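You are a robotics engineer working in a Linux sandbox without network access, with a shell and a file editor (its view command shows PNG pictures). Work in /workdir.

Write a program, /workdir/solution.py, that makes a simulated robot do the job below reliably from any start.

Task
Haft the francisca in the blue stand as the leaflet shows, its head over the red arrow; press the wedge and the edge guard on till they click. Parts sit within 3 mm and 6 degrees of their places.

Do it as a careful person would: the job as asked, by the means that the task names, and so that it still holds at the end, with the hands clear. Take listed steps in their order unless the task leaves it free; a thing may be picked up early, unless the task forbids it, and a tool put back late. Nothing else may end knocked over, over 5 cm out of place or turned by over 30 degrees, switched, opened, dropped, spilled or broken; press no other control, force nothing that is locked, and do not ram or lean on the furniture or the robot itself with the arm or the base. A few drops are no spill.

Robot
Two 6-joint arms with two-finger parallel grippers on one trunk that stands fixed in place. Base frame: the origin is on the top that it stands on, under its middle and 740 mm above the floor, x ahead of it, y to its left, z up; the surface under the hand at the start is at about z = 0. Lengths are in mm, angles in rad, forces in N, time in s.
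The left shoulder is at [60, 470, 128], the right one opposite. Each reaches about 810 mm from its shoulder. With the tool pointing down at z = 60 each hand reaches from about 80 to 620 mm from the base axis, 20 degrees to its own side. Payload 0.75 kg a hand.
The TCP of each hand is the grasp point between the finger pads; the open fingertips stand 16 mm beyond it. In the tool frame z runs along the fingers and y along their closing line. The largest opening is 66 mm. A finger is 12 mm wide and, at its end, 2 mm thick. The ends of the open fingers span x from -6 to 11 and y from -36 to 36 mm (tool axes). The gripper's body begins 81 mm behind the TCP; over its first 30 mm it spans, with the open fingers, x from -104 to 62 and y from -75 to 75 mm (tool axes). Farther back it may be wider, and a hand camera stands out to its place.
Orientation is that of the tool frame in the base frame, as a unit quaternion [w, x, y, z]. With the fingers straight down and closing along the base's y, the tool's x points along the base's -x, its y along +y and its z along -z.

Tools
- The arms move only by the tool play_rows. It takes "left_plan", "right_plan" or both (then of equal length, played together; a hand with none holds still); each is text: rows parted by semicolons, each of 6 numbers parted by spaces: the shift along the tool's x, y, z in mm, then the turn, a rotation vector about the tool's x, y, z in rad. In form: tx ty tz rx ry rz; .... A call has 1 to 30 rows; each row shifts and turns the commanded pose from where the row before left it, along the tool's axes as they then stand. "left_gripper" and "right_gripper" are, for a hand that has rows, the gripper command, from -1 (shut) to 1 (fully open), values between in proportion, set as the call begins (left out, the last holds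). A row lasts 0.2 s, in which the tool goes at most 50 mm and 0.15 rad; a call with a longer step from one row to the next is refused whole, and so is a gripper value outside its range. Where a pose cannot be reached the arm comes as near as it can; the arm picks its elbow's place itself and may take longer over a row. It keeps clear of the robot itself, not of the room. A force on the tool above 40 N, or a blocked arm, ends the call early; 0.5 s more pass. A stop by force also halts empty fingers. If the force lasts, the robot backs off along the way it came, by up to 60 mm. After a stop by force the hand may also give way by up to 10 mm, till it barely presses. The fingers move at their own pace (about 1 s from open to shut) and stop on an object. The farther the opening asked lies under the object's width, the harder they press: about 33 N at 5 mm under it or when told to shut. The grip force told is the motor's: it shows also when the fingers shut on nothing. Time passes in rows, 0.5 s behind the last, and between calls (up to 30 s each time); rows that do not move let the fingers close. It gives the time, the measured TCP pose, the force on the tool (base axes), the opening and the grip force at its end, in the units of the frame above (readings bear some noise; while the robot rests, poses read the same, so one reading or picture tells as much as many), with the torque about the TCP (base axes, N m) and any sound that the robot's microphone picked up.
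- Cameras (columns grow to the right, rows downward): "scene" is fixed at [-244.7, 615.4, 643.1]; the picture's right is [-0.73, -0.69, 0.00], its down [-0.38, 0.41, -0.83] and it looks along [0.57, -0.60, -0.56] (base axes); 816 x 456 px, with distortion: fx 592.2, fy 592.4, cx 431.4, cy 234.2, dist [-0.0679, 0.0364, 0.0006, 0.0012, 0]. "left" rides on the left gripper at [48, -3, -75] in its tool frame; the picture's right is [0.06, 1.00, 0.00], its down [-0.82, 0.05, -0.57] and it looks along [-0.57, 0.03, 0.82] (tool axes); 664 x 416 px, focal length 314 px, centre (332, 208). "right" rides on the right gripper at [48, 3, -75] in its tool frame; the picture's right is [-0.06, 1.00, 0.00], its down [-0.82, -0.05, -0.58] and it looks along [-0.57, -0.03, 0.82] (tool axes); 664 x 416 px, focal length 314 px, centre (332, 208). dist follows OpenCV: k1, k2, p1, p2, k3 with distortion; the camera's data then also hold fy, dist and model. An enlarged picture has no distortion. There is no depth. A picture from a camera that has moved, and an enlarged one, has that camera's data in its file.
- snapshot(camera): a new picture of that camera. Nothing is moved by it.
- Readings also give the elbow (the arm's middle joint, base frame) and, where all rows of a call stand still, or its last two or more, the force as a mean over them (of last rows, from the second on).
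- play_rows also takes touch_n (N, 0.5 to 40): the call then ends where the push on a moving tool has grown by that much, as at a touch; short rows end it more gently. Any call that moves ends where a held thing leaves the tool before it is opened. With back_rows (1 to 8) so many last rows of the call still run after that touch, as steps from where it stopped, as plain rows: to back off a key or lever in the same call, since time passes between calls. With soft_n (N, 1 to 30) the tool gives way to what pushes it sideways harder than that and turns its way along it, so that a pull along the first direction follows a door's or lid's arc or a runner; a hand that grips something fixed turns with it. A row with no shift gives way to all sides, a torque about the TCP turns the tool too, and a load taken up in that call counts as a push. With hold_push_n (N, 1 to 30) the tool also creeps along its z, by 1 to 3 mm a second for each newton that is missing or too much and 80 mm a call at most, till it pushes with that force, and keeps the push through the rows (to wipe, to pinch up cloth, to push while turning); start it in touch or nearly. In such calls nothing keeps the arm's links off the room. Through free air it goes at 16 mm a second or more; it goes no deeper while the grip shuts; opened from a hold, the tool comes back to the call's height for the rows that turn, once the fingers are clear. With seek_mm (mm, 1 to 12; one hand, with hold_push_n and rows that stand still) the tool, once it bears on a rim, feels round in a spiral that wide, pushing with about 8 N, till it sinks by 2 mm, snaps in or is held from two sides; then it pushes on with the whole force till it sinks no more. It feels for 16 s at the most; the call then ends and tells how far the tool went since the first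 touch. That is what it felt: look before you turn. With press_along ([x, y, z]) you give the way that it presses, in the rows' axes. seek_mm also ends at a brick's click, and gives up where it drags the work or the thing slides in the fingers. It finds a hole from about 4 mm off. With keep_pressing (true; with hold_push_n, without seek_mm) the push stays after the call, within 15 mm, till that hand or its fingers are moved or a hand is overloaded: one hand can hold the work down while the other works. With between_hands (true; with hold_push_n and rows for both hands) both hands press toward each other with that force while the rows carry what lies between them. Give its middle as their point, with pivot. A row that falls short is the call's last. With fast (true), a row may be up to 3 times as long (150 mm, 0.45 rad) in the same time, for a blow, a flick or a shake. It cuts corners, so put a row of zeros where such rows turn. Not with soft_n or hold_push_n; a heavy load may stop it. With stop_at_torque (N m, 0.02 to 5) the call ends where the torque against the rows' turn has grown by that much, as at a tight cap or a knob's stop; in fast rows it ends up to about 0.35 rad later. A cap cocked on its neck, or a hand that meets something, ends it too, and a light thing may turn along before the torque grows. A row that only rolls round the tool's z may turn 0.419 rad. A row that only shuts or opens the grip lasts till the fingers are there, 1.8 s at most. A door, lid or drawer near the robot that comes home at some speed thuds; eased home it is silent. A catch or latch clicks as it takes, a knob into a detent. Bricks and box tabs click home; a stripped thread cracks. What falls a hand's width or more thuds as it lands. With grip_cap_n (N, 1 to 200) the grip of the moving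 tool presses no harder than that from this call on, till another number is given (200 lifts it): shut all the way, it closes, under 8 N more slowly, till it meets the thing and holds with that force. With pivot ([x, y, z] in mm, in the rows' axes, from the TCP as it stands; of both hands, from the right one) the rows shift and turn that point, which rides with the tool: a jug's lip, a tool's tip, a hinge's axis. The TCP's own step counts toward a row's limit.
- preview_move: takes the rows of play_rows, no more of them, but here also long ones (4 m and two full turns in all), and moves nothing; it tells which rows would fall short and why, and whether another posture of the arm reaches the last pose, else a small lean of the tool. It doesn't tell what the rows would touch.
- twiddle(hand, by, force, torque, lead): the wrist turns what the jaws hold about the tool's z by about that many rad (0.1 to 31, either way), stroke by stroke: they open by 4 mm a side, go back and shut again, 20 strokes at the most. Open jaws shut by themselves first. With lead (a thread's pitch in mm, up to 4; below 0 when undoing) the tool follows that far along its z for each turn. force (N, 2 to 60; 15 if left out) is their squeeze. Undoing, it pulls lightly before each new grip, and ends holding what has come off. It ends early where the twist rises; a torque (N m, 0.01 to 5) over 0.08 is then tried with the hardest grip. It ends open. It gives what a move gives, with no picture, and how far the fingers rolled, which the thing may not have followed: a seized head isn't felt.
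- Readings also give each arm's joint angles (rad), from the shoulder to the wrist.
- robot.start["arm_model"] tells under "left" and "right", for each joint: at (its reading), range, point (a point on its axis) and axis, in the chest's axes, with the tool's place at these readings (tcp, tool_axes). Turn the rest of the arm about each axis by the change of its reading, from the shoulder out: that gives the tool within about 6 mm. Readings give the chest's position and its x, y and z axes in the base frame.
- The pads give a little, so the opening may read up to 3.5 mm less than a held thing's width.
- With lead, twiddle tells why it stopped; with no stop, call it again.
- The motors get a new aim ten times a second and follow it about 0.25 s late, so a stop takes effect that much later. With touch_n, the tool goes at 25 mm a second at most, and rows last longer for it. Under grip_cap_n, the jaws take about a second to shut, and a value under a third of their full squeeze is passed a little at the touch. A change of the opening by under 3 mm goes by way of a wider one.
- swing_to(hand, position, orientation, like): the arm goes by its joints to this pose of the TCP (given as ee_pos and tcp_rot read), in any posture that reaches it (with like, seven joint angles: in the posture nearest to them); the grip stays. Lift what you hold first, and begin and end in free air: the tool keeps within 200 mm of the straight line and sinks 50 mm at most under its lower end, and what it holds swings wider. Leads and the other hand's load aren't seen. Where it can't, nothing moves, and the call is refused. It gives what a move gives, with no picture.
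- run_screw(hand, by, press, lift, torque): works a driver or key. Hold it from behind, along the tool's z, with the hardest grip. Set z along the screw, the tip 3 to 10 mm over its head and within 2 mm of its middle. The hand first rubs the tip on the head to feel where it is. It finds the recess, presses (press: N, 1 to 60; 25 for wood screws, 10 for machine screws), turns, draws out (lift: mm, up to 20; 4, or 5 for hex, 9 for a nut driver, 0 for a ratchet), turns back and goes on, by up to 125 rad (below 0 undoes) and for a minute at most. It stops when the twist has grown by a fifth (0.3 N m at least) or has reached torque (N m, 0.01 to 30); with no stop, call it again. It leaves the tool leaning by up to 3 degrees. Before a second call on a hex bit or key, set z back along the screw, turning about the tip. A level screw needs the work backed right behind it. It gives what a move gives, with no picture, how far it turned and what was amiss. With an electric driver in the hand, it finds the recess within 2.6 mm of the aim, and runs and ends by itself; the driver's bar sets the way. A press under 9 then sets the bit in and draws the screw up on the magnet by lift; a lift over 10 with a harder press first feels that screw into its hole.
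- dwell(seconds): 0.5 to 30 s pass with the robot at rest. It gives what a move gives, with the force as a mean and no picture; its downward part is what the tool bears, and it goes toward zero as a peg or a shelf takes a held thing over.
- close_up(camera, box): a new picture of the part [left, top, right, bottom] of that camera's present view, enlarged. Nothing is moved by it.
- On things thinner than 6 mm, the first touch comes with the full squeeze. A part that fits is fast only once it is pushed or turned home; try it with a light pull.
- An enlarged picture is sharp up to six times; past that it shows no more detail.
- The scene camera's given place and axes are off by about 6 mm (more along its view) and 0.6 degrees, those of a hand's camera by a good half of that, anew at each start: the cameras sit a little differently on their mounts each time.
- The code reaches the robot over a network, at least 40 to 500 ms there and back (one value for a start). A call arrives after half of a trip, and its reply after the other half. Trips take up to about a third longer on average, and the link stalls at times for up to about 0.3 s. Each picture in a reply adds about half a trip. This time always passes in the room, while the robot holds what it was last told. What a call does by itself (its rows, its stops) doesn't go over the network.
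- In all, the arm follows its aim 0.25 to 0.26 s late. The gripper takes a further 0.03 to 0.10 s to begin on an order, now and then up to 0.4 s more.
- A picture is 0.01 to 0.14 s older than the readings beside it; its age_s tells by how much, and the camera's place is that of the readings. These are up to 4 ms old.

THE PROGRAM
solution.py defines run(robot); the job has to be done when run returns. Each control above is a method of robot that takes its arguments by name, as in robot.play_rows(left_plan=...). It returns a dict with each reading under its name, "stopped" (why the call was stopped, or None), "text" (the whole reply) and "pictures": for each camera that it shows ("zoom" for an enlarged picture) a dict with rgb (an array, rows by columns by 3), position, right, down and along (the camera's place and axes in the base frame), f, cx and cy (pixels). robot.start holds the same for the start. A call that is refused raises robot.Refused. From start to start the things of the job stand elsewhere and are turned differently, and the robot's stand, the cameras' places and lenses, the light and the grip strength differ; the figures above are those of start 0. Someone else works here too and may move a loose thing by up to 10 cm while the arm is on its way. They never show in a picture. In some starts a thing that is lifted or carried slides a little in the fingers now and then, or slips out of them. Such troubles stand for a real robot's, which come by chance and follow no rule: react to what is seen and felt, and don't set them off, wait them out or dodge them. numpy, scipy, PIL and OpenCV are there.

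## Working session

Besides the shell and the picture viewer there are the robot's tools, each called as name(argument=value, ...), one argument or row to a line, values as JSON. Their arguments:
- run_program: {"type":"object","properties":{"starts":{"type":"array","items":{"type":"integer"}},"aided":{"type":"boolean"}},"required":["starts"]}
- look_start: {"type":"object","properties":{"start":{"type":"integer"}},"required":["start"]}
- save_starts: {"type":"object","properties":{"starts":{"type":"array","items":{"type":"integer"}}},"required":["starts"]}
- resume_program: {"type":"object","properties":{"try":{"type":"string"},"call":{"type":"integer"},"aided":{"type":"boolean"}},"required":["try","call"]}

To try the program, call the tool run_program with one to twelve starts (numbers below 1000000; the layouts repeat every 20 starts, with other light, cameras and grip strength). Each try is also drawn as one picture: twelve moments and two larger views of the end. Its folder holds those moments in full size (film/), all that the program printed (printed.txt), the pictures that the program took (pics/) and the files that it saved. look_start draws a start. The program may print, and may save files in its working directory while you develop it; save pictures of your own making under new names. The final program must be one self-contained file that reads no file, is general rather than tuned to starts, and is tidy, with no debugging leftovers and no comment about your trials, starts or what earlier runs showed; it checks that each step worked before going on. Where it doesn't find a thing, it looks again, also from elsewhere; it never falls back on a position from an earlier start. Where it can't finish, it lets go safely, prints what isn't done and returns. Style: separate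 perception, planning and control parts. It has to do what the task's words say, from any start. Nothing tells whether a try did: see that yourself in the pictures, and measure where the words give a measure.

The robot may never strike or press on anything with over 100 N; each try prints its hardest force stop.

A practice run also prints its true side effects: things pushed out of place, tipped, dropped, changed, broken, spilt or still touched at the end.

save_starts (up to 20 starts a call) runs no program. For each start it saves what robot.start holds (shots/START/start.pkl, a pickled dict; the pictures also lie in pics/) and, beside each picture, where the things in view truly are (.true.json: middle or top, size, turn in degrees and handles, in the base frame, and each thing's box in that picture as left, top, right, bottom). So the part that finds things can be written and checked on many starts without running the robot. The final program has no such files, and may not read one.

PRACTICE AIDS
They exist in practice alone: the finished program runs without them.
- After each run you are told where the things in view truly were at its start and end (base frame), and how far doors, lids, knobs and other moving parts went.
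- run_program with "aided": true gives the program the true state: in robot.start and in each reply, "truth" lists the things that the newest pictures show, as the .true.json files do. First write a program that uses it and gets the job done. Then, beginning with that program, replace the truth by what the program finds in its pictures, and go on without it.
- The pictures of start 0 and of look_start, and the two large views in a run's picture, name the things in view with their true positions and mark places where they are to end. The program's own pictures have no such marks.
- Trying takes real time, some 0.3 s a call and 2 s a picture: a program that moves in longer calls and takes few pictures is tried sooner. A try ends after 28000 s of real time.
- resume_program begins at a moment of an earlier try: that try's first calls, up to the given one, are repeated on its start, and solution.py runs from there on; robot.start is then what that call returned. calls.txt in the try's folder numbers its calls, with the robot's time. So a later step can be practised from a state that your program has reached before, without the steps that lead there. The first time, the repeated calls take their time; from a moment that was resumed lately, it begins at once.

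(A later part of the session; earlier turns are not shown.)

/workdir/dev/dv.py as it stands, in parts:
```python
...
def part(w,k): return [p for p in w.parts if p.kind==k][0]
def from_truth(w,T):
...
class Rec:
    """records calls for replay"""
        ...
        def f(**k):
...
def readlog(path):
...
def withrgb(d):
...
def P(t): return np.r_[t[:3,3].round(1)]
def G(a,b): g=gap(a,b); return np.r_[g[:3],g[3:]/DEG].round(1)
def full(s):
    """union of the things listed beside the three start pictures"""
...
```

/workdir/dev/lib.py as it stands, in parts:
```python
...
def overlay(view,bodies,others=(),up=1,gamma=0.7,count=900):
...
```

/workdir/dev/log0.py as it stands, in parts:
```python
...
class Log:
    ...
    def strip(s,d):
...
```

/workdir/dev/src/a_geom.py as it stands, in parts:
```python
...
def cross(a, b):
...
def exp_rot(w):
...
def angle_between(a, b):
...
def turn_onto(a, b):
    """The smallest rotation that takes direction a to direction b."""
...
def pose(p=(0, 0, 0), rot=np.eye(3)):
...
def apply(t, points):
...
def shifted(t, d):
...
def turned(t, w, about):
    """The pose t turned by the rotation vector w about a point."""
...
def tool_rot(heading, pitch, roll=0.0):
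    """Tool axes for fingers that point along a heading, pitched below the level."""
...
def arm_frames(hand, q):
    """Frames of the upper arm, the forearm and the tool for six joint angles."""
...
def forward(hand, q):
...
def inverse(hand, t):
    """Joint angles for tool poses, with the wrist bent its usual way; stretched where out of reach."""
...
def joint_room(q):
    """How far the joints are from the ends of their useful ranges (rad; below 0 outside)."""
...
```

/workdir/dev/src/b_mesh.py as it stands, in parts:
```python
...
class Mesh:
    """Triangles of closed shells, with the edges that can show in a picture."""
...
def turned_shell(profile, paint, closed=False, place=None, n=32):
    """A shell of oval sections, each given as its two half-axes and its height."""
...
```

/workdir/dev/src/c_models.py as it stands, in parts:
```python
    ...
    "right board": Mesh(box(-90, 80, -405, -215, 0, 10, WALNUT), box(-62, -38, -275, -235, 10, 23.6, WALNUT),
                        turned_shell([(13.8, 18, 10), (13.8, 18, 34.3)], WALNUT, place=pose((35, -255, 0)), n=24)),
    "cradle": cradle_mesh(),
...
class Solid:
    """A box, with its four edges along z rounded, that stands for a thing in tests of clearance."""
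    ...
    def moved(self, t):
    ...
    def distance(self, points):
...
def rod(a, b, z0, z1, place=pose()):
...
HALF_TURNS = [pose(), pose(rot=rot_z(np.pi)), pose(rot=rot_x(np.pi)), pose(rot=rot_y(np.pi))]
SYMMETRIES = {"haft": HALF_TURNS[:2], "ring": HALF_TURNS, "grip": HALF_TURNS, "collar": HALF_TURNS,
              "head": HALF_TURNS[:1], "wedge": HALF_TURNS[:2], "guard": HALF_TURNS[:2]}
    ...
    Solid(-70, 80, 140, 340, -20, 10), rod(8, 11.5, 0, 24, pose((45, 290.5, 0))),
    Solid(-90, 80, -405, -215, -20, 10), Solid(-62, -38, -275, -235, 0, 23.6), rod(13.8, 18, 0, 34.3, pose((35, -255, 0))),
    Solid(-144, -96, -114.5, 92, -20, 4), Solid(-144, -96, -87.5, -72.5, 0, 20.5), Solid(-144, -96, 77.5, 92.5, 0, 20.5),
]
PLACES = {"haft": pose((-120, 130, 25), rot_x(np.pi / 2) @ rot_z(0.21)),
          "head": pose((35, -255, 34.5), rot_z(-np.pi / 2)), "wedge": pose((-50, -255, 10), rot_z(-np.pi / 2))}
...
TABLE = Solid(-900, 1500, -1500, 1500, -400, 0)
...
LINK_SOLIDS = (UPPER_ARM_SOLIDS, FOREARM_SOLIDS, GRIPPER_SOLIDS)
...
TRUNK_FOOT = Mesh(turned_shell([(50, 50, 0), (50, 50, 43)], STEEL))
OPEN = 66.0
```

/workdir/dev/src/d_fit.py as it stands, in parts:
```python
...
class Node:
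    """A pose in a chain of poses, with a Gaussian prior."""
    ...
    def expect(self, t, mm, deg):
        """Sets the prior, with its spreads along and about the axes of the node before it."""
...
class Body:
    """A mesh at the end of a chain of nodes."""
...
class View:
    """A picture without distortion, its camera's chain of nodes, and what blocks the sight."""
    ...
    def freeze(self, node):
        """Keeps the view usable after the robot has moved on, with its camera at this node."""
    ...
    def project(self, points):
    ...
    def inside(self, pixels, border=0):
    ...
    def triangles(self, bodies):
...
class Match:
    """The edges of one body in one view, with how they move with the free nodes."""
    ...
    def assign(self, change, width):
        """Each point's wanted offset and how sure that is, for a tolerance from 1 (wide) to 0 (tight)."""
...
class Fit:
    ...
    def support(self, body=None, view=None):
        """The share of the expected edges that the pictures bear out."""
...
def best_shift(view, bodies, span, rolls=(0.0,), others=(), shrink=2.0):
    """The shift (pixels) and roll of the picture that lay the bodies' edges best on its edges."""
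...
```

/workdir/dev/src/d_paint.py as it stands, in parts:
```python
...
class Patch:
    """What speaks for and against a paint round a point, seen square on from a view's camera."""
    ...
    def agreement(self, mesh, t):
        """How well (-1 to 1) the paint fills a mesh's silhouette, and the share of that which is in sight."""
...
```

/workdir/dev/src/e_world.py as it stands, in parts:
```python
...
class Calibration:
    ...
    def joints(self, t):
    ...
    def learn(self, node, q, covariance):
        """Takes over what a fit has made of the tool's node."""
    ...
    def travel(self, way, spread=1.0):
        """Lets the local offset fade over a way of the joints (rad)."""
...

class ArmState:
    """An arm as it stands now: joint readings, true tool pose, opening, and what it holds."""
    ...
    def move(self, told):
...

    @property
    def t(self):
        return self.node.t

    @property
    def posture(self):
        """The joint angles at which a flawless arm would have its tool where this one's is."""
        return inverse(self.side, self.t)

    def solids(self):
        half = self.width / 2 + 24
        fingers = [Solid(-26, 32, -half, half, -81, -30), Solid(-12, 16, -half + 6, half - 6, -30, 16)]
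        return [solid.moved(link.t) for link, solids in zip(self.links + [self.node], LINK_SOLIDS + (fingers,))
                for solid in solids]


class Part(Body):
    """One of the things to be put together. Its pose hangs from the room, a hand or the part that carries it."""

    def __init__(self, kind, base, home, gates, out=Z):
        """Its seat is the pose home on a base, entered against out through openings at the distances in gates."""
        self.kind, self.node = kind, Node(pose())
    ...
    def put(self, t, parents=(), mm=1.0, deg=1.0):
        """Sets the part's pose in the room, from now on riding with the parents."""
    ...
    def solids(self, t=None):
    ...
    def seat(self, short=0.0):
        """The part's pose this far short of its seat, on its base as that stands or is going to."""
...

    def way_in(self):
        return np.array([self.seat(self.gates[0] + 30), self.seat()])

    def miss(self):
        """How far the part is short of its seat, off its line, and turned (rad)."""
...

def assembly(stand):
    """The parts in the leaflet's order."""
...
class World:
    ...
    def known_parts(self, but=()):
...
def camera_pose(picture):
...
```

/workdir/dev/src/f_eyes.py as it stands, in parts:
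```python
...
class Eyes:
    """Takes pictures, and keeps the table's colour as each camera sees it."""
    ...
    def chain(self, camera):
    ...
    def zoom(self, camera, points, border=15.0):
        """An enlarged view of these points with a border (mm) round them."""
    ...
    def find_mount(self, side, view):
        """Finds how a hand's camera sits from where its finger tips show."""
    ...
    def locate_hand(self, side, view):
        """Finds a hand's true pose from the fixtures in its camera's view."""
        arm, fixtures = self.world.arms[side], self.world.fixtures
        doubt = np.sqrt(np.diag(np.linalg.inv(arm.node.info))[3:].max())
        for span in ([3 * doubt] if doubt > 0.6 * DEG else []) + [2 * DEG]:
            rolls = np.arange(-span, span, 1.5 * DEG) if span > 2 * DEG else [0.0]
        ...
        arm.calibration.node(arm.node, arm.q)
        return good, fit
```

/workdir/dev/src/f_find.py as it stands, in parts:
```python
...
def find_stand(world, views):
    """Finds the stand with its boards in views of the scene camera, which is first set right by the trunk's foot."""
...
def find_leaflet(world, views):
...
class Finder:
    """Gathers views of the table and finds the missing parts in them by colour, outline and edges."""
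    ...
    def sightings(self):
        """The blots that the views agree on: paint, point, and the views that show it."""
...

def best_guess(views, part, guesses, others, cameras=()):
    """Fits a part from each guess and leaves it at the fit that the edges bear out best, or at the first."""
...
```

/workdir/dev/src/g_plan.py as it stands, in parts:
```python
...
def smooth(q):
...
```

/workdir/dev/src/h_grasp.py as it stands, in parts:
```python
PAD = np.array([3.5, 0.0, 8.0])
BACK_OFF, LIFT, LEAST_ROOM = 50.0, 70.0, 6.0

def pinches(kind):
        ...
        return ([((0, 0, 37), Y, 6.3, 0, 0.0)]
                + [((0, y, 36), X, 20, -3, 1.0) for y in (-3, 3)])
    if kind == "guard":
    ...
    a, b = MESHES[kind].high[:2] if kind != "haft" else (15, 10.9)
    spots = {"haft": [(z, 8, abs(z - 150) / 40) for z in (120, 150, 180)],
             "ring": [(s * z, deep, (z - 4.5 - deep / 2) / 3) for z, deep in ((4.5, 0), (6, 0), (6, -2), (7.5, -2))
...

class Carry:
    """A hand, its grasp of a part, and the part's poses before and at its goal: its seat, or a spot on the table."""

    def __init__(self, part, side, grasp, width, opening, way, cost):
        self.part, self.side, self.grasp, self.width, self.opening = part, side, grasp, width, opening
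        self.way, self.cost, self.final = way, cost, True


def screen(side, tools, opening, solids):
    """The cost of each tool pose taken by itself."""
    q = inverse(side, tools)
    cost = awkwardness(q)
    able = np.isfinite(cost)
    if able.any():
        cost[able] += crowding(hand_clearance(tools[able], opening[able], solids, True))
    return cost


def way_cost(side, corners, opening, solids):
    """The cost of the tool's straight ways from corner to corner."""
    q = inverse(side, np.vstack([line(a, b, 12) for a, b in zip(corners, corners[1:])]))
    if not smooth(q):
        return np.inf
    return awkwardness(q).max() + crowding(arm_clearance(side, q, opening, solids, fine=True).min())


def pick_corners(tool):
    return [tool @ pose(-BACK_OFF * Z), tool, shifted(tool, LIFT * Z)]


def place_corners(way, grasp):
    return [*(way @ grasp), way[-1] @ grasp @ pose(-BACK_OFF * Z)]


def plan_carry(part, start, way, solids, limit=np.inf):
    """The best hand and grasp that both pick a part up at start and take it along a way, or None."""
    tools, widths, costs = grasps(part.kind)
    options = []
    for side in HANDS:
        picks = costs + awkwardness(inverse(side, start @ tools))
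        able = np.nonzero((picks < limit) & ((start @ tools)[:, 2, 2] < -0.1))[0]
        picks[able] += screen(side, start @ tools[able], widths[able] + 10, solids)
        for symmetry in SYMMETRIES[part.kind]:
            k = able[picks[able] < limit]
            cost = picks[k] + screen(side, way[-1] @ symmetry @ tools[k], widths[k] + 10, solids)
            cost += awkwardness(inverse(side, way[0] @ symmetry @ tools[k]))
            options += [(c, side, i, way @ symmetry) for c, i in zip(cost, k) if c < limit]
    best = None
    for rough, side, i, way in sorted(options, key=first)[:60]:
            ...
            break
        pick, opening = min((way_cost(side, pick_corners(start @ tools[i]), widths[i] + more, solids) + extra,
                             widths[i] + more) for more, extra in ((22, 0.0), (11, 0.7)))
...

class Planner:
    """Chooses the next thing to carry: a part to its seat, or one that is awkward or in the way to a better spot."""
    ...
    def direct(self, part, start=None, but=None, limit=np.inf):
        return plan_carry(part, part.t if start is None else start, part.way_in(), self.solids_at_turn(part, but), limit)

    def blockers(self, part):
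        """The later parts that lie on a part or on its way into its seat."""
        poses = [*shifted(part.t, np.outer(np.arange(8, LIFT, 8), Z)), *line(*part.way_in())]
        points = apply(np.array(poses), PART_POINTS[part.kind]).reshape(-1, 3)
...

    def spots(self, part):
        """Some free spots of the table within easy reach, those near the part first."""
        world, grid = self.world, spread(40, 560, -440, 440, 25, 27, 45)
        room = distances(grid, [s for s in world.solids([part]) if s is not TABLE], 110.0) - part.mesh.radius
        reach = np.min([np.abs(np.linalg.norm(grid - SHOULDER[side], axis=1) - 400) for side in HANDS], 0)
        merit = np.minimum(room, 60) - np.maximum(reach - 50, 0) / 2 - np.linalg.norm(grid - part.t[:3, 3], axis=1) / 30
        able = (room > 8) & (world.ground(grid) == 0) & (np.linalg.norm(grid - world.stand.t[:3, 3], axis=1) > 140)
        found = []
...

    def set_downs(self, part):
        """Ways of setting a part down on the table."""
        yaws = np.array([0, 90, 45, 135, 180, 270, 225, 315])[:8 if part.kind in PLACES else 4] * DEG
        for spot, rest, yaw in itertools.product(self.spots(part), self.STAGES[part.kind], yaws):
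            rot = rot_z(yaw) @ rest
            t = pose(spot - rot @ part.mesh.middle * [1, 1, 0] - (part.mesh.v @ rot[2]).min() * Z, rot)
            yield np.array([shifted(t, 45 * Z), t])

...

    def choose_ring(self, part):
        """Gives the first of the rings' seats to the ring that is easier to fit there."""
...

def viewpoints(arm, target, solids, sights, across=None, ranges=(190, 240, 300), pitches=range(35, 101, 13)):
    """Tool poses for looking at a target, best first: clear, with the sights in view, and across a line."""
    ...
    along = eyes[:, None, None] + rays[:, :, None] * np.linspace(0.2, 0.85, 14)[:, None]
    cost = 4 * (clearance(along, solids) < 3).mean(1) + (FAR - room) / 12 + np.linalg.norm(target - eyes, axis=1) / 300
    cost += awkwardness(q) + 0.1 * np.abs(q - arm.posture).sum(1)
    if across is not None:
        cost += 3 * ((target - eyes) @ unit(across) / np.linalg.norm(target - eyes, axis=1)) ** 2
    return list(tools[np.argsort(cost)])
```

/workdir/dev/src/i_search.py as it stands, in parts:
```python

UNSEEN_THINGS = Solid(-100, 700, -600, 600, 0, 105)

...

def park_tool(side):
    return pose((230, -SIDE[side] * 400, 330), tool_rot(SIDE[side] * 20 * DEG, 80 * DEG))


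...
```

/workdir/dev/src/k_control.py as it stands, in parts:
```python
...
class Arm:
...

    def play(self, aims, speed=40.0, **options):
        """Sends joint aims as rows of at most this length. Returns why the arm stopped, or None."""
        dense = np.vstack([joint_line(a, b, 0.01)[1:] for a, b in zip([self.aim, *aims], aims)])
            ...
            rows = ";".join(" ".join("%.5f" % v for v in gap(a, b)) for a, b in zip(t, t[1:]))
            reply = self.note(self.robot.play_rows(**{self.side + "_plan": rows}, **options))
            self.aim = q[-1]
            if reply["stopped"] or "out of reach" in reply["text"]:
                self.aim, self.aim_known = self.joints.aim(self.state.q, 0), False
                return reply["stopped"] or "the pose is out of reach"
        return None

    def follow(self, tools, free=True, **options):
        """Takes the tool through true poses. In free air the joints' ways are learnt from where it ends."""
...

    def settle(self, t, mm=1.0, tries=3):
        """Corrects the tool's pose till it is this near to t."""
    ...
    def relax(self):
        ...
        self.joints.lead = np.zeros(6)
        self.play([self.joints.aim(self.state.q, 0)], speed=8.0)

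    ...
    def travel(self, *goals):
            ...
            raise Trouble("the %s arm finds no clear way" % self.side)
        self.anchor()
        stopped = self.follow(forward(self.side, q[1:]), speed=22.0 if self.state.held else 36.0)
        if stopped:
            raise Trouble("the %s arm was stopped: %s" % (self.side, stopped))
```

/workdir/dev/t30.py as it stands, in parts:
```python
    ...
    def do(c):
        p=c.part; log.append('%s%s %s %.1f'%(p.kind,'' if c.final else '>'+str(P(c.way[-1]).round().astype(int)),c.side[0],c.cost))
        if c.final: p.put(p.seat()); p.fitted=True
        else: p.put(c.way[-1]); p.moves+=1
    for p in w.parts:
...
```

View /workdir/shots/7/pics/000_scene.png

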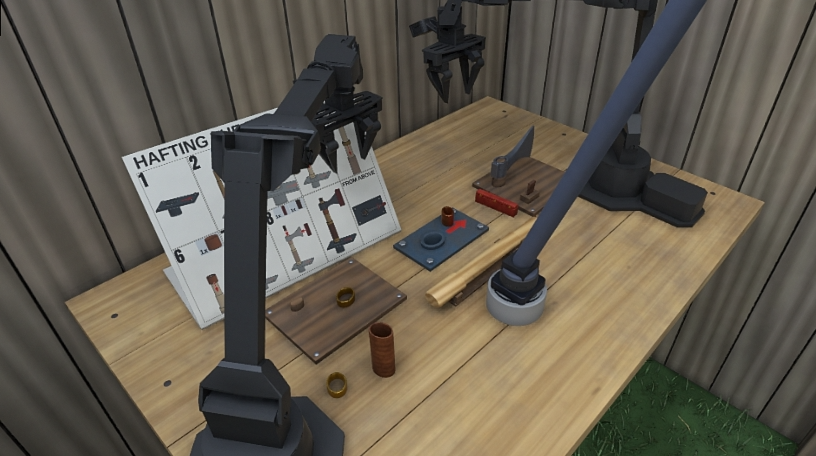

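```bash
cd /workdir/dev; python3 - <<'EOF'
p='src/h_grasp.py'; s=open(p).read()
s=s.replace("for z in (120, 150, 180)],","for z in (90, 120, 150, 180, 228)],")
open(p,'w').write(s)
EOF
cat > t31.py <<'EOF'
from dv import *
hp=lambda t:(round(np.arctan2(t[1,2],t[0,2])/DEG),round(-np.arcsin(t[2,2])/DEG),round(float(t[2,0]),1))
for s,i in ((7,0),(19,6)):
    st=pickle.load(open(f'../shots/{s}/start.pkl','rb')); w=World(st,st['pictures']); from_truth(w,full(s)); pl=Planner(w)
    p=w.parts[i]; S=pl.solids_at_turn(p); tools,widths,costs=grasps(p.kind); way=p.way_in()
    for side in HANDS:
        a=np.isfinite(awkwardness(inverse(side,p.t@tools)))&((p.t@tools)[:,2,2]<-.1); b=np.isfinite(screen(side,p.t@tools,widths+10,S))&a
        for sy in SYMMETRIES[p.kind]:
            c=(joint_room(inverse(side,way[0]@sy@tools))>0)&(joint_room(inverse(side,way[1]@sy@tools))>0); d=c&np.isfinite(screen(side,way[1]@sy@tools,widths+10,S))
            for k in np.nonzero(b&d)[0]:
                pc=way_cost(side,place_corners(way@sy,tools[k]),widths[k]+10,S)
                if pc<9:
                    T=p.t@tools[k]; r=lambda t: round(float(arm_clearance(side,inverse(side,t[None]),widths[k]+11,S,fine=True)[0]))
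                    print(s,side,round(tools[k][2,3]),hp(T),hp(way[1]@sy@tools[k]),round(pc,1),round(costs[k],1),'at',r(T),'back',r(T@pose(-25*Z)),r(T@pose(-50*Z)),'up',r(shifted(T,35*Z)),r(shifted(T,70*Z)))
EOF
python3 t31.py
```

```text
7 right 182 (78, 44, 0.7) (0, 45, -0.7) 0.0 1.0 at 6 back -30 -30 up -30 -30
19 left 43 (-90, 24, -0.9) (-90, 24, -0.9) 0.4 0.0 at 19 back 10 -3 up 19 0
19 left 44 (-90, 34, -0.8) (-90, 34, -0.8) 0.9 0.0 at 24 back 14 5 up -3 -4
19 left 45 (-90, 45, -0.7) (-90, 45, -0.7) 1.3 0.0 at -2 back -3 -5 up -1 0
19 left 46 (-90, 55, -0.6) (-90, 55, -0.6) 1.4 0.0 at 13 back 3 0 up -30 -30
19 left 42 (-90, 55, 0.6) (-90, 55, 0.6) 1.1 0.0 at 11 back 0 -1 up 10 -30
19 left 40 (-90, 45, 0.7) (-90, 45, 0.7) 0.9 0.0 at -1 back -3 -5 up -2 0
```

```bash
cd /workdir/runs; ls -d 01* 02*; ls 015_start17 015_start17/film 021_start17 | head -60
```

```text
010_start17
011_start17
012_start17
013_start17
014_start17
015_start17
016_start17
017_start17
018_start17
019_start17
020_start17
021_start17
022_start17
023_start17
024_start17
025_start17
025_start3
025_start8
026_start20
026_start21
027_start20
027_start21
027_start22
027_start23
027_start24
027_start25
027_start26
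027_start27
027_start28
027_start29
015_start17:
calls.txt
film
film.png
log.pkl
o01_st.png
o02_pre_wedge.png
o03_held_wedge.png
o04_wedge.png
o05_wedge.png
o06_in.png
o07_in.png
o08_in.png
o09_in.png
o10_in.png
o11_in.png
o12_in.png
o13_in.png
pics
printed.txt
s_wedge_a.pkl
s_wedge_b.pkl
solution.py

015_start17/film:
00_259s.png
01_259s.png
02_274s.png
03_274s.png
04_289s.png
05_289s.png
06_309s.png
07_309s.png
08_327s.png
09_327s.png
10_344s.png
11_344s.png

021_start17:
calls.txt
film
film.png
log.pkl
o01_pre_guard.png
o02_held_guard.png
o03_slot.png
o04_guard.png
o05_guard.png
o06_in.png
o07_in.png
o08_in.png
o09_in.png
o10_in.png
o11_in.png
o12_in.png
pics
printed.txt
s_guard_a.pkl
s_guard_b.pkl
solution.py
```

View /workdir/runs/015_start17/o02_pre_wedge.png

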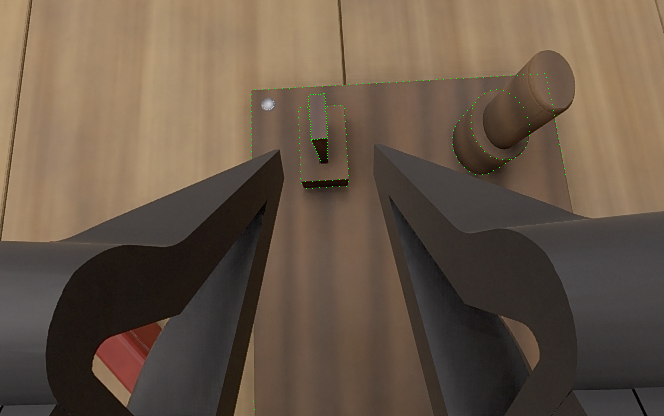

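View /workdir/runs/021_start17/film/11_344s.png

```text
The path /workdir/runs/021_start17/film/11_344s.png does not exist. Please provide a valid path.
```

```bash
ls /workdir/runs/021_start17/film /workdir/runs/021_start17/pics | head -40
```

```text
/workdir/runs/021_start17/film:
00_376s.png
01_376s.png
02_397s.png
03_397s.png
04_397s.png
05_397s.png
06_419s.png
07_419s.png
08_419s.png
09_419s.png
10_432s.png
11_432s.png

/workdir/runs/021_start17/pics:
342_zoom.json
342_zoom.png
346_right.json
346_right.png
354_right.json
354_right.png
359_zoom.json
359_zoom.png
360_right.json
360_right.png
361_right.json
361_right.png
362_zoom.json
362_zoom.png
363_left.json
363_left.png
365_right.json
365_right.png
366_zoom.json
366_zoom.png
374_zoom.json
374_zoom.png
376_zoom.json
376_zoom.png
378_zoom.json
```

```bash
cd /workdir/dev; cat > t32.py <<'EOF'
from dv import *
L=readlog('../runs/015_start17/log.pkl'); pics=[withrgb(d)['pictures'] for n,k,d in L if n=='snapshot']
st=pickle.load(open(f'../shots/17/start.pkl','rb')); w=World(st,st['pictures']); from_truth(w,full(17))
ims=[]
for p in pics:
    if 'right' in p and p['right']['position'][2]<220:
        n=Node(camera_pose(p['right']),15,4); v=View(p['right'],[n]); b=w.fixtures[2]
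        sh,roll,_=best_shift(v,[b],70,np.arange(-6,7,2)*DEG); n.t=turned(n.t,v.t[:3,:3]@[sh[1]/v.f,-sh[0]/v.f,-roll],v.t[:3,3]); f=Fit([v],[b],[n],(10,5,2.5,1.5)); print(f.support())
        R=[]
        for a,c,h in itertools.product((8,8.5,9,9.5),(12,12.5,13,13.5),range(60,80,2)):
            g=Body(Mesh(turned_shell([(a,c,34.3),(a,c,h)],WALNUT,place=pose((35,-255,0)),n=24)),w.stand); R.append((round(Fit([v],[g],[n],(.5,)).support(),3) if 0 else round(float((lambda m:(m.assign(np.zeros(0),0),m.support.mean())[1])(Match(v,g,v.triangles([g]),[],1,200))),3),a,c,h))
        print(sorted(R)[-4:])
EOF
python3 t32.py
```

```text
0.5488654713320938
[(0.461, 9, 12.5, 70), (0.463, 8, 12.5, 72), (0.464, 8, 13, 70), (0.49, 8.5, 12.5, 70)]
0.1965659519988267
[(0.109, 8, 12, 74), (0.115, 8.5, 12, 72), (0.117, 8.5, 13, 78), (0.123, 8.5, 12, 74)]
```

```bash
cd /workdir/dev; python3 - <<'EOF'
p='src/c_models.py'; s=open(p).read()
s=s.replace("turned_shell([(13.8, 18, 10), (13.8, 18, 34.3)], WALNUT, place=pose((35, -255, 0)), n=24)),","turned_shell([(13.8, 18, 10), (13.8, 18, 34.3), (8.5, 12.5, 34.3), (8.5, 12.5, 70)], WALNUT,\n                                     place=pose((35, -255, 0)), n=24)),")
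s=s.replace("Solid(-62, -38, -275, -235, 0, 23.6), rod(13.8, 18, 0, 34.3, pose((35, -255, 0))),","Solid(-62, -38, -275, -235, 0, 23.6),\n    rod(13.8, 18, 0, 34.3, pose((35, -255, 0))), rod(8.5, 12.5, 0, 70, pose((35, -255, 0))),")
open(p,'w').write(s)

p='src/h_grasp.py'; s=open(p).read()
s=s.replace("BACK_OFF, LIFT, LEAST_ROOM = 50.0, 70.0, 6.0","LEAST_ROOM = 6.0")
s=s.replace('''[(z, 8, abs(z - 150) / 40) for z in (90, 120, 150, 180, 228)],''','''[(z, deep, abs(z - 150) / 40 + (8 - deep) / 10) for z in (90, 120, 150, 180, 228) for deep in (8, 2)],''')
s=s.replace('''+ [((0, y, 36), X, 20, -3, 1.0) for y in (-3, 3)])''','''+ [((0, y, 36), X, 20, deep, 1.0 - deep / 8) for y in (-4, 0, 4) for deep in (-5, 0)])''')
i=s.index('class Carry'); j=s.index('def screen(')
s=s[:i]+'''class Carry:
    """A hand, its grasp of a part, and the part's poses before and at its goal: its seat, or a spot on the table."""

    def __init__(self, part, side, grasp, width, way):
        self.part, self.side, self.grasp, self.width, self.way = part, side, grasp, width, way
        self.opening, self.back, self.cost, self.final = OPEN, 0.0, np.inf, True

    def pick_corners(self, start):
        tool = start @ self.grasp
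        return [tool @ pose(-self.back * Z), tool, shifted(tool, (self.back + 20) * Z)]

    def place_corners(self):
        return [*(self.way @ self.grasp), self.way[-1] @ self.grasp @ pose(-self.back * Z)]

    def pick_cost(self, start, solids):
        return way_cost(self.side, self.pick_corners(start), self.opening, solids)

    def place_cost(self, solids):
        return way_cost(self.side, self.place_corners(), self.width + 10, solids)

    def choose_approach(self, start, solids):
        """Settles how wide the hand opens and from how far it comes. Returns the cost of the whole carry."""
        found = []
        for self.back, extra in ((50.0, 0.0), (28.0, 1.0)):
            extra += self.place_cost(solids)
            for more, tight in ((22, 0.0), (11, 0.7)) * bool(extra < np.inf):
                self.opening = self.width + more
                found.append((extra + tight + self.pick_cost(start, solids), self.back, self.opening))
            if found and min(found)[0] < 3:
                break
        cost, self.back, self.opening = min(found, default=(np.inf, 0.0, OPEN))
        return cost


'''+s[j:]
i=s.index('def pick_corners(tool)'); j=s.index('def plan_carry')
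s=s[:i]+s[j:]
i=s.index('        pick, opening = min(('); j=s.index('class Planner')
s=s[:i]+'''        carry = Carry(part, side, tools[i], widths[i], way)
        carry.cost = costs[i] + carry.choose_approach(start, solids)
        if carry.cost < (best.cost if best else limit):
            best = carry
    return best


'''+s[j:]
s=s.replace("np.arange(8, LIFT, 8)","np.arange(8, 70, 8)")
s=s.replace("if s is not TABLE], 110.0) - part.mesh.radius","if s is not TABLE], 110.0)").replace("merit = np.minimum(room, 60) -","merit = np.minimum(room, 60 + part.mesh.radius) -").replace("able = (room > 8) &","able = (room > 30) &")
s=s.replace('''        for spot, rest, yaw in itertools.product(self.spots(part), self.STAGES[part.kind], yaws):''','''        solids = [solid for solid in self.world.solids([part]) if solid is not TABLE]
        for spot, rest, yaw in itertools.product(self.spots(part, solids), self.STAGES[part.kind], yaws):''')
s=s.replace('''            yield np.array([shifted(t, 45 * Z), t])''','''            points = apply(t, PART_POINTS[part.kind])
            if clearance(points, solids) > 10 and points[:, 0].min() > -20:
                yield np.array([shifted(t, 45 * Z), t])''')
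s=s.replace("def spots(self, part):","def spots(self, part, solids):").replace("room = distances(grid, [s for s in world.solids([part]) if s is not TABLE], 110.0)","room = distances(grid, solids, 110.0)")
open(p,'w').write(s)
EOF
(OMP_NUM_THREADS=1 timeout 550 python3 t30.py 0 1 2 3 4 5 6 7 8 9 > /tmp/a.txt 2>&1 &  OMP_NUM_THREADS=1 timeout 550 python3 t30.py 10 11 12 13 14 15 16 17 18 19 > /tmp/b.txt 2>&1; wait); cat /tmp/a.txt /tmp/b.txt
```

```text
0 12 |; haft r 1.0; ring r 3.0; grip l 0.4; ring l 2.3; collar l 0.2; head r 0.0; wedge r 1.0; guard r 0.0
1 8 |; haft l 0.8; ring l 4.0; grip l 0.2; ring l 3.3; collar l 0.7; head r 0.4; wedge r 1.4; guard r 0.4
2 11 |; haft l 0.8; ring l 4.2; grip l 0.8; ring l 1.9; collar l 0.2; head r 0.7; wedge r 1.8; guard r 0.0
3 12 |; haft r 2.1; ring r 3.2; grip r 0.3; ring l 1.9; collar l 0.3; head r 0.1; wedge r 1.2; guard r 0.0
4 12 collar>[ 440 -260   14] r 0.2; |; haft l 1.0; ring r 3.0; grip r 0.2; ring l 3.2; collar r 0.6; head r 0.4; wedge r 1.4; guard r 0.0
5 9 |; haft l 0.8; ring l 3.0; grip r 0.2; ring l 1.9; collar l 0.6; head r 0.4; wedge r 1.4; guard r 0.0
6 12 grip>[ 500 -440   45] r 2.0; |; haft r 1.0; ring r 1.4; grip r 0.2; ring l 1.9; collar l 0.5; head r 0.0; wedge r 1.0; guard r 0.0
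7 11 |; haft r 3.1; ring r 4.1; grip l 1.2; ring l 3.6; collar r 0.2; head r 0.0; wedge r 1.2; guard r 0.0
8 11 |; haft r 1.6; ring l 4.2; grip l 1.5; ring l 3.2; collar l 1.2; head r 0.0; wedge r 1.2; guard r 0.0
9 11 |; haft l 1.0; ring r 1.6; grip l 0.7; ring l 2.0; collar l 0.8; head r 0.4; wedge r 1.4; guard r 0.0
10 17 |; haft r 1.6; ring l 2.4; grip l 1.3; ring l 2.3; collar l 1.0; head r 0.0; wedge r 1.2; guard r 2.0
11 12 grip>[ 60 160  45] l 0.4; |; haft l 0.8; ring l 2.8; grip l 0.6; ring r 1.7; collar l 0.3; head r 0.7; wedge r 1.8; guard r 2.1
12 12 |; haft l 1.0; ring l 3.0; grip l 0.8; ring l 1.9; collar l 0.4; head r 0.4; wedge r 1.4; guard r 0.0
13 15 grip>[ 80 140  45] l 3.5; |; haft r 1.0; ring r 1.4; grip l 0.2; ring l 1.2; collar l 0.9; head r 0.0; wedge r 1.0; guard r 0.0
14 9 |; haft l 0.8; ring r 3.0; grip l 0.8; ring l 1.6; collar r 0.7; head r 0.4; wedge r 1.0; guard r 0.0
15 10 |; haft l 1.0; ring l 3.4; grip l 3.0; ring l 1.7; collar l 1.4; head r 0.7; wedge r 1.4; guard r 0.0
16 19 grip>[ 40 200  45] l 2.1; collar>[ 380 -220   14] r 2.3; |; haft r 1.6; ring l 4.3; grip r 1.3; ring l 1.9; collar r 0.5; head r 0.0; wedge r 1.2; guard r 0.0
17 12 |; haft l 0.8; ring l 1.0; grip r 0.0; ring l 1.6; collar l 0.8; head r 0.7; wedge r 1.8; guard r 0.0
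18 8 |; haft l 0.8; ring l 2.1; grip l 1.0; ring l 1.3; collar l 0.7; head r 0.4; wedge r 1.2; guard r 0.0
19 8 guard>[ 120 -140   49] r 3.6; |; haft l 0.8; ring r 4.0; grip l 0.2; ring l 1.6; collar l 0.5; head r 0.7; wedge l 3.4; guard r 0.2
```

```bash
cd /workdir/dev; python3 - <<'EOF'
p='src/h_grasp.py'; s=open(p).read()
i=s.index('class Carry'); j=s.index('class Planner')
s=s[:i]+'''def screen(side, tools, opening, solids):
    """The cost of each tool pose taken by itself."""
    cost = awkwardness(inverse(side, tools))
    able = np.isfinite(cost)
    if able.any():
        cost[able] += crowding(hand_clearance(tools[able], opening[able], solids, True))
    return cost


def way_room(side, corners, opening, solids):
    """The least room on the tool's straight ways from corner to corner, and their cost."""
    q = inverse(side, np.vstack([line(a, b, 12) for a, b in zip(corners, corners[1:])]))
    room = arm_clearance(side, q, opening, solids, fine=True).min() if smooth(q) else -FAR
    return room, awkwardness(q).max() + crowding(room)


class Carry:
    """A hand, its grasp of a part (as turned by one of its symmetries) and the goal: a spot, or else its seat."""

    def __init__(self, part, spot, side=None, symmetry=None, grasp=None, width=0.0):
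        self.part, self.spot, self.side, self.symmetry, self.grasp, self.width = part, spot, side, symmetry, grasp, width
        self.opening, self.back, self.lean, self.cost = OPEN, 0.0, pose(), np.inf

    @property
    def gates(self):
        return self.part.gates if self.spot is None else []

    @property
    def hover(self):
        return (self.gates or [10.0])[0] + 30

    def goal(self, short):
        """The part's pose this far short of its goal."""
        return self.part.seat(short) if self.spot is None else shifted(self.spot, short * Z)

    def tool(self, short):
        return self.goal(short) @ (self.lean if short < min(self.gates, default=0) - 15 else pose()) @ self.grasp

    def pick_corners(self, start):
        tool = start @ self.grasp
        return [tool @ pose(-self.back * Z), tool, shifted(tool, (self.back + 20) * Z)]

    def place_corners(self):
        return [self.tool(self.hover), self.tool(max(min(self.gates, default=0) - 16, 0)), self.tool(0),
                self.tool(0) @ pose(-self.back * Z)]

    def pick_room(self, start, solids):
        return way_room(self.side, self.pick_corners(start), self.opening, solids)

    def place_room(self, solids):
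        return way_room(self.side, self.place_corners(), self.width + 10, solids)

    def choose_approach(self, start, solids):
        """Settles how wide the hand opens and from how far it comes. Returns the cost of the whole carry."""
        found = [(np.inf, 0.0, OPEN)]
        for self.back, cost in ((50.0, 0.0), (28.0, 1.0)):
            cost += self.place_room(solids)[1] if min(found)[0] > 3 else np.inf
            for self.opening, extra in ((self.width + 22, 0.0), (self.width + 11, 0.7)) if cost < np.inf else ():
                found.append((cost + extra + self.pick_room(start, solids)[1], self.back, self.opening))
        cost, self.back, self.opening = min(found)
        return cost

    def choose_lean(self, solids):
        """Lets a ring lean within its play where that gives the hand more room. Returns the room."""
        found = []
        for angle in (0, 2, -2, 4, -4) if self.part.kind == "ring" and self.gates else (0,):
            self.lean = pose(rot=exp_rot(self.grasp[:3, 1] * angle * DEG))
            room = self.place_room(solids)[0]
            found.append((min(room, 12) - abs(angle) / 2, room, self.lean))
        _, room, self.lean = max(found, key=first)
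        return room


def plan_carry(part, start, spot, solids, limit=np.inf):
    """The best hand and grasp that pick a part up at start and take it to a spot or its seat, or None."""
    (tools, widths, costs), options, blank = grasps(part.kind), [], Carry(part, spot)
    for side in HANDS:
        picks = costs + awkwardness(inverse(side, start @ tools))
        able = np.nonzero((picks < limit) & ((start @ tools)[:, 2, 2] < -0.1))[0]
        picks[able] += screen(side, start @ tools[able], widths[able] + 10, solids)
        able = able[picks[able] < limit]
        for symmetry in SYMMETRIES[part.kind]:
            holds = symmetry @ tools[able]
            cost = picks[able] + screen(side, blank.goal(0) @ holds, widths[able] + 10, solids)
            cost += awkwardness(inverse(side, blank.goal(blank.hover) @ holds))
            options += [(c, side, symmetry, i) for c, i in zip(cost, able) if c < limit]
    best = None
    for rough, side, symmetry, i in sorted(options, key=first)[:60]:
        if best and rough > best.cost + 0.5:
            break
        carry = Carry(part, spot, side, symmetry, symmetry @ tools[i], widths[i])
        carry.cost = costs[i] + carry.choose_approach(start @ symmetry, solids)
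        if carry.cost < (best.cost if best else limit):
            best = carry
    return best


'''+s[j:]
s=s.replace("return plan_carry(part, part.t if start is None else start, part.way_in(), self.solids_at_turn(part, but), limit)","return plan_carry(part, part.t if start is None else start, None, self.solids_at_turn(part, but), limit)")
s=s.replace("*line(*part.way_in())]","*line(part.seat(part.gates[0] + 30), part.seat())]")
i=s.index('    def set_downs'); j=s.index('    def choose_ring')
s=s[:i]+'''    def set_downs(self, part, rests):
        """Poses in which a part can be set down on the table."""
        yaws = np.array([0, 90, 45, 135, 180, 270, 225, 315])[:8 if part.kind in PLACES else 4] * DEG
        solids = [solid for solid in self.world.solids([part]) if solid is not TABLE]
        for spot, rest, yaw in itertools.product(self.spots(part, solids), rests, yaws):
            rot = rot_z(yaw) @ rest
            t = pose(spot - rot @ part.mesh.middle * [1, 1, 0] - (part.mesh.v @ rot[2]).min() * Z, rot)
            points = apply(t, PART_POINTS[part.kind])
            if clearance(points, solids) > 10 and points[:, 0].min() > -20:
                yield t

    def staging(self, part, limit=np.inf):
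        """The carry to a spot from which the part is easiest to fit, if both moves cost less than limit."""
        best, solids = None, self.world.solids([part])
        for count, spot in enumerate(self.set_downs(part, self.STAGES[part.kind])):
            carry = plan_carry(part, part.t, spot, solids, limit)
            onward = carry and self.direct(part, spot, limit=limit)
            if onward:
                best, limit = carry, max(carry.cost, onward.cost)
            if best and limit < self.EASY - 2.5 + count / 8:
                break
        return best

    def find_spot(self, carry):
        """Gives a carry a spot that suits the grasp as it is: in a steady pose, or else as the part is held."""
        part, solids = carry.part, self.world.solids([carry.part])
        steady = [rest @ symmetry[:3, :3] for rest in self.STAGES[part.kind] for symmetry in SYMMETRIES[part.kind]]
        for carry.spot in itertools.chain(self.set_downs(part, steady), self.set_downs(part, [part.t[:3, :3]])):
            if carry.place_room(solids)[0] > LEAST_ROOM:
                return True
        return False

'''+s[j:]
open(p,'w').write(s)

p='src/e_world.py'; s=open(p).read()
s=s.replace('''    def way_in(self):
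        return np.array([self.seat(self.gates[0] + 30), self.seat()])

''','''    def relabel(self, symmetry):
        self.node.t = self.node.t @ symmetry
        self.node.prior = self.node.prior @ symmetry
        axes = np.kron(np.eye(2), symmetry[:3, :3])
        self.node.info = axes.T @ self.node.info @ axes

    def mount(self, short=0.0):
        """Takes the part to sit on its base, this far short of its seat, with the play that it has there."""
        self.put(self.seat(short), self.base.chain)
        tilt = 0.8 if self.kind == "haft" else 2.0
        self.node.expect(self.node.t, 0.7 + 1.5 * self.out, [tilt, tilt, 4])

''')
i=s.index('    def miss(self)'); j=s.index('def assembly')
s=s[:i]+'''

'''.lstrip('\n')+'\n'+s[j:]
s=s.replace('''class ArmState:''','''def miss(part, goal, out):
    """How far a part is short of a goal along out, how far its leading end is off that line, and its turn."""
    ends = np.array([(x, 0, part.mesh.low[2]) for x in ((-40, 40) if part.kind == "guard" else (0,))])
    shifts = apply(part.t, ends) - apply(goal, ends)
    return shifts.mean(0) @ out, np.linalg.norm(cross(shifts, out), axis=1).max(), distance(goal, part.t)[1]


class ArmState:''') if 0 else s
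open(p,'w').write(s)

p='src/h_grasp.py'; s=open(p).read()
s=s.replace('''    def pick_corners(self, start):''','''    def mouth(self, t):
        """Points of the part's leading end, for a pose of it."""
        return apply(t, [(x, 0, self.part.mesh.low[2]) for x in ((-40, 40) if self.part.kind == "guard" else (0,))])

    def miss(self):
        """How far the part is short of its goal, how far its leading end is off the way there, and its turn."""
        goal = self.goal(0)
        shifts, out = self.mouth(self.part.t) - self.mouth(goal), self.goal(1)[:3, 3] - goal[:3, 3]
        return shifts.mean(0) @ out, np.linalg.norm(cross(shifts, out), axis=1).max(), distance(goal, self.part.t)[1]

    def pick_corners(self, start):''')
open(p,'w').write(s)

p='src/i_search.py'; s=open(p).read()
s=s.replace("UNSEEN_THINGS = Solid(-100, 700, -600, 600, 0, 105)","UNSEEN_THINGS, UNSEEN_LEAFLET = Solid(-100, 700, -600, 600, 0, 105), Solid(290, 700, -600, 600, 0, 275)")
s=s.replace('''def park_tool(side):
    return pose((230, -SIDE[side] * 400, 330), tool_rot(SIDE[side] * 20 * DEG, 80 * DEG))
''','''def park_tool(side, swing=0.0):
    """A pose out of the way, high and beside the work, or swung from there about the shoulder."""
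    t = pose((230, -SIDE[side] * 400, 330), tool_rot(SIDE[side] * 20 * DEG, 80 * DEG))
    return turned(t, SIDE[side] * swing * Z, SHOULDER[side])
''')
open(p,'w').write(s)

p='src/k_control.py'; s=open(p).read()
s=s.replace('''            self.aim = q[-1]
            if reply["stopped"] or "out of reach" in reply["text"]:
                self.aim, self.aim_known = self.joints.aim(self.state.q, 0), False
                return reply["stopped"] or "the pose is out of reach"
        return None
''','''            self.aim = q[-1]
            if reply["stopped"] or "out of reach" in reply["text"]:
                self.aim, self.aim_known = self.joints.aim(self.state.q, 0), False
                raise Trouble("the %s arm was stopped: %s" % (self.side, reply["stopped"] or "out of reach"))
            if self.state.held and self.state.width < SHUT:
                raise Trouble("the %s has slipped out of the fingers" % self.state.held.kind)
''')
s=s.replace('''rows of at most this length. Returns why the arm stopped, or None."""''','''rows of at most this length."""''')
i=s.index('    def follow(self'); j=s.index('    def settle(')
s=s[:i]+'''    def follow(self, tools, speed, free=True):
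        """Takes the tool through true poses. In free air the joints' ways are learnt from where it ends."""
        path = self.state.calibration.joints(np.asarray(tools))
        self.play(self.joints.aims(path), speed)
        if free:
            self.joints.learn(path[-1])

    def go(self, t, speed=15.0, free=True):
        """Moves the tool straight to t."""
        self.follow(line(self.state.t, t)[1:], speed, free)

'''+s[j:]
s=s.replace("def play(self, aims, speed=40.0, **options):","def play(self, aims, speed):").replace('''rows}, **options))''','''rows}))''').replace("0)], speed=8.0)","0)], 8.0)")
i=s.index('        self.anchor()\n        stopped')
s=s[:i]+'''        self.anchor()
        self.follow(forward(self.side, q[1:]), 22.0 if self.state.held else 36.0)

    def park(self, swing=0.0):
        if distance(self.state.t, park_tool(self.side, swing))[0] > 60:
            self.travel(park_tool(self.side, swing))
        if self.state.width < OPEN - 5 and not self.state.held:
            self.grip(OPEN)


def make_room(arms, side):
    """Gets the other arm out of this one's way, if need be by parking this one first."""
    try:
        arms[OTHER[side]].park()
    except Trouble:
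        arms[side].park()
        arms[OTHER[side]].park()
'''
open(p,'w').write(s)
p='src/c_models.py'; s=open(p).read()
s=s.replace("OPEN = 66.0","OPEN, SHUT = 66.0, 2.0")
open(p,'w').write(s)
p='src/f_eyes.py'; s=open(p).read()
s=s.replace("        return good, fit\n","        return good\n")
s=s.replace('''        """Finds a hand's true pose from the fixtures in its camera's view."""
        arm, fixtures = self.world.arms[side], self.world.fixtures
        doubt = np.sqrt(np.diag(np.linalg.inv(arm.node.info))[3:].max())
''','''        """Finds a hand's true pose from the fixtures in its camera's view, and tells whether that worked."""
        arm, fixtures = self.world.arms[side], self.world.fixtures
        doubt = arm.doubt
''')
s+='''
    def measure(self, views, bodies, nodes):
        """Fits the bodies and the fixtures, with these nodes and the hands that look free to move."""
        arms = [arm for arm in self.world.arms.values() if any(view.chain[0] is arm.node for view in views)]
        tips = [tip for arm in arms for tip in arm.tips] if len(arms) > 1 else []
        fit = Fit(views, bodies + self.world.fixtures + tips, [arm.node for arm in arms] + nodes, (5, 3, 1.5, 1),
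                  self.world.known_parts())
        return fit

    def paint_fill(self, view, part):
        """How well (-1 to 1) a part's paint fills its outline in a view."""
        others = self.world.known_parts([part])
        patch = Patch(view, apply(part.t, part.mesh.middle), min(part.mesh.radius * 1.3, 90), part.paint, [], others)
        fill, seen = patch.agreement(part.mesh, part.t)
        return fill
'''
open(p,'w').write(s)
p='src/e_world.py'; s=open(p).read()
s=s.replace('''    @property
    def posture(self):''','''    @property
    def doubt(self):
        """The spread (rad) of the tool's orientation."""
        return np.sqrt(np.diag(np.linalg.inv(self.node.info))[3:].max())

    @property
    def posture(self):''')
open(p,'w').write(s)
EOF
cat > src/l_survey.py <<'EOF'


class Survey:
    """Moves the cameras about till the fixtures and the missing parts are found."""

    def __init__(self, world, eyes, arms):
        self.world, self.eyes, self.arms = world, eyes, arms
        self.finder = self.coverage = None

    def find_fixtures(self):
        """Finds the stand and the leaflet with the scene camera, moving the arms out of its sight."""
        world, views = self.world, [self.eyes.view("scene").freeze(self.world.scene)]
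        world.unknown = [UNSEEN_THINGS, UNSEEN_LEAFLET]
        for arm in self.arms.values():
            arm.anchor()
            arm.go(raised_tool(arm.state), 30.0)
        for swing in (0, -60 * DEG, 60 * DEG):
            for arm in self.arms.values():
                arm.park(swing)
            views.append(self.eyes.view("scene").freeze(world.scene))
            if find_stand(world, views) and find_leaflet(world, views):
                world.scene.expect(world.scene.t, 1.5, 0.2)
                return
        raise Trouble("the stand or the leaflet is not to be seen")

    def explore(self):
        """Finds the fixtures, calibrates the hands on them, and finds the loose parts."""
        world = self.world
        self.find_fixtures()
        for part in world.parts:
            if part.kind in PLACES:
                part.put(world.stand.t @ PLACES[part.kind], mm=[2, 2, 1], deg=4)
        self.begin(world.stand.t[:3, 3] - 30 * X, 600)
        for side, arm in self.arms.items():
            located = 0
            for tools in calibration_tools(arm.state, world.stand.t):
                with contextlib.suppress(Trouble):
                    located += self.look(side, tools[arm_clearance(side, inverse(side, tools), OPEN, arm.obstacles()) > 25])
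            if not located:
                raise Trouble("the %s hand's camera does not find the stand" % side)
        self.search()

    def find_again(self, part):
        """Looks for a part that is not where it was thought to be, at first near there."""
        self.world.unknown = [UNSEEN_THINGS]
        for arm in self.arms.values():
            arm.park()
        self.begin(part.t[:3, 3] * [1, 1, 0], 220)
        self.search()

    def begin(self, middle, radius):
        self.world.unknown = [UNSEEN_THINGS]
        self.finder, self.coverage = Finder(self.world), Coverage(self.world, middle, radius)
        self.finder.wide.append(self.eyes.view("scene").freeze(self.world.scene))

    def look(self, side, tools):
        """Takes a view from the first of the tool poses that can be reached, and enlarges what it brings up."""
        make_room(self.arms, side)
        self.arms[side].travel(*tools[:4])
        view, finder = self.eyes.view(side), self.finder
        located = self.eyes.locate_hand(side, view)
        if located or self.arms[side].state.doubt < 0.8 * DEG:
            node = Node(view.t, 1.5, 0.4)
            finder.wide.append(view.freeze(node))
            self.coverage.mark(view, self.world.fixtures)
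            for _, point, views in [sighting for sighting in finder.sightings() if view in sighting[2]][:6]:
                close = [other for other in finder.close if other.inside(other.project(point)[0], 90)]
                if len(close) < 3 and all(other.chain != view.chain for other in close) and view.project(point)[1] < 520:
                    finder.close.append(self.eyes.zoom(side, point[None], 60).freeze(node))
        return located

    def next_look(self, sighting):
        """A hand and its tool poses for a new view of a sighting, or else of the table where least is known."""
        found = []
        for side, arm in self.arms.items():
            solids = self.world.solids()
            if sighting:
                _, point, views = sighting
                tools = viewpoints(arm.state, point, self.world.solids(), [point], (240, 300), range(61, 101, 13),
                                   across=point - views[-1].t[:3, 3], but=self.world.unknown)
                found.append((len(tools), side, tools))
            else:
                tools, gain = self.coverage.tools(arm.state, solids)
                found.append((gain, side, tools))
        return max(found, key=first)[1:]

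    def search(self):
        world, missing, visited = self.world, self.finder.missing(), []
        for count in range(24):
            left = self.finder.solve()
            if not self.finder.missing():
                break
            if count in (6, 15):
                self.coverage = Coverage(world, world.stand.t[:3, 3], 900)
            left = [s for s in left if sum(np.linalg.norm(s[1] - point) < 30 for point in visited) < 2 and count % 3 < 2]
            visited += [point for _, point, _ in left[:1]]
            with contextlib.suppress(Trouble):
                self.look(*self.next_look(left[0] if left else None))
        else:
            raise LookupError("cannot find the " + " and the ".join(part.kind for part in self.finder.missing()))
        for part in missing:
            lay_flat(world, part)
        world.unknown, self.finder = [], None
EOF
cat > src/m_handle.py <<'EOF'


class Handler:
    """Does one carry: picks the part up, takes it to its goal, lets go and checks the outcome."""

    def __init__(self, world, eyes, arms, planner, carry):
        self.world, self.eyes, self.arms, self.planner, self.carry = world, eyes, arms, planner, carry
        self.part, self.side, self.arm = carry.part, carry.side, arms[carry.side]
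        self.watched, self.support = False, 0.0

    def run(self):
        make_room(self.arms, self.side)
        if self.pick():
            if self.carry.spot is None:
                self.fit()
            else:
                self.set_down()

    def solids(self):
        return self.world.solids([self.part])

    def lose(self, why):
        self.part.put(self.part.t)
        self.part.known, self.arm.state.held = False, None
        raise Trouble("the %s %s" % (self.part.kind, why))

    # Picking up

    def sight(self, guesses):
        """Measures the part where it lies with the hand's own camera, and tells whether it is there."""
        part, view = self.part, self.eyes.view(self.side)
        if len(guesses) > 1:
            best_guess([view], part, guesses, self.world.known_parts() + self.world.fixtures)
        fit = self.eyes.measure([view], [part], [part.node])
        there = fit.support(part) > 0.35 and self.eyes.paint_fill(view, part) > 0.3
        if there:
            self.eyes.learn(fit)
            part.node.prior = part.node.t
        return there

    def pick(self):
        """Takes the part and lifts it. Returns False where a close look calls for another plan."""
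        part, arm, carry = self.part, self.arm, self.carry
        part.relabel(carry.symmetry)
        carry.symmetry = pose()
        solids = self.planner.solids_at_turn(part) if carry.spot is None else self.solids()
        arm.grip(carry.opening)
        arm.travel(carry.pick_corners(part.t)[0])
        start = part.t
        if not self.sight(rolls(part)):
            self.lose("is not where it was seen")
        if distance(start, part.t)[1] > 25 * DEG or carry.pick_room(part.t, solids)[0] < 4:
            return False
        if distance(arm.state.t, carry.pick_corners(part.t)[0])[0] > 6:
            arm.go(carry.pick_corners(part.t)[0])
        arm.go(part.t @ carry.grasp @ pose(-22 * Z))
        if not self.sight([part.t]):
            arm.go(carry.pick_corners(part.t)[0])
            self.lose("is not where it was seen")
        self.take()
        arm.go(shifted(arm.state.t, (carry.back + 20) * Z), 5.0 if part.kind in PLACES else 10.0, free=False)
        self.check_hold(self.eyes.view(self.side))
        return True

    def take(self):
        part, arm, carry = self.part, self.arm, self.carry
        tool = part.t @ carry.grasp
        arm.go(tool @ pose(-8 * Z), 10.0)
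        arm.go(tool, 6.0)
        arm.settle(tool, 1.2, 2)
        arm.grip(0)
        if not max(carry.width - 12, SHUT) < arm.state.width < carry.width + 10:
            arm.grip(carry.opening)
            arm.go(tool @ pose(-carry.back * Z))
            raise Trouble("the fingers did not get hold of the " + part.kind)
        part.put(part.t, [arm.state.node], 2, 4)
        arm.state.held = part

    def check_hold(self, view):
        """Finds how the part lies in the fingers, looking farther afield if it seems to have slid."""
        part, others = self.part, self.world.known_parts() + self.world.fixtures
        part.node.expect(part.node.t, 2, 4)
        support = best_guess([view], part, [part.t], others)
        if support < max(0.85 * self.support, 0.45):
            support = best_guess([view], part, slips(part, self.arm.state.t), others)
        self.support, self.carry.grasp = support, inv(part.node.t)
        if support < 0.3:
            raise Trouble("the %s cannot be made out in the fingers" % part.kind)

    # Setting down

    def set_down(self):
        """Puts the part on the carry's spot, or on another one if the grasp does not suit that."""
        part, arm, carry = self.part, self.arm, self.carry
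        for _ in range(3):
            suits = carry.spot is not None and carry.place_room(self.solids())[0] > 3
            if not suits and not self.planner.find_spot(carry):
                raise Trouble("there is no spot for the " + part.kind)
            if distance(arm.state.t, carry.tool(carry.hover))[0] < 12:
                break
            arm.travel(carry.tool(carry.hover))
            self.check_hold(self.eyes.view(self.side))
        arm.go(carry.tool(10), 10.0)
        self.press(4.0, 15)
        self.release()
        part.put(carry.spot, mm=[3, 3, 1], deg=[2, 2, 6])
        part.moves += 1
        if not self.sight([part.t]):
            self.lose("did not stay where it was set down")

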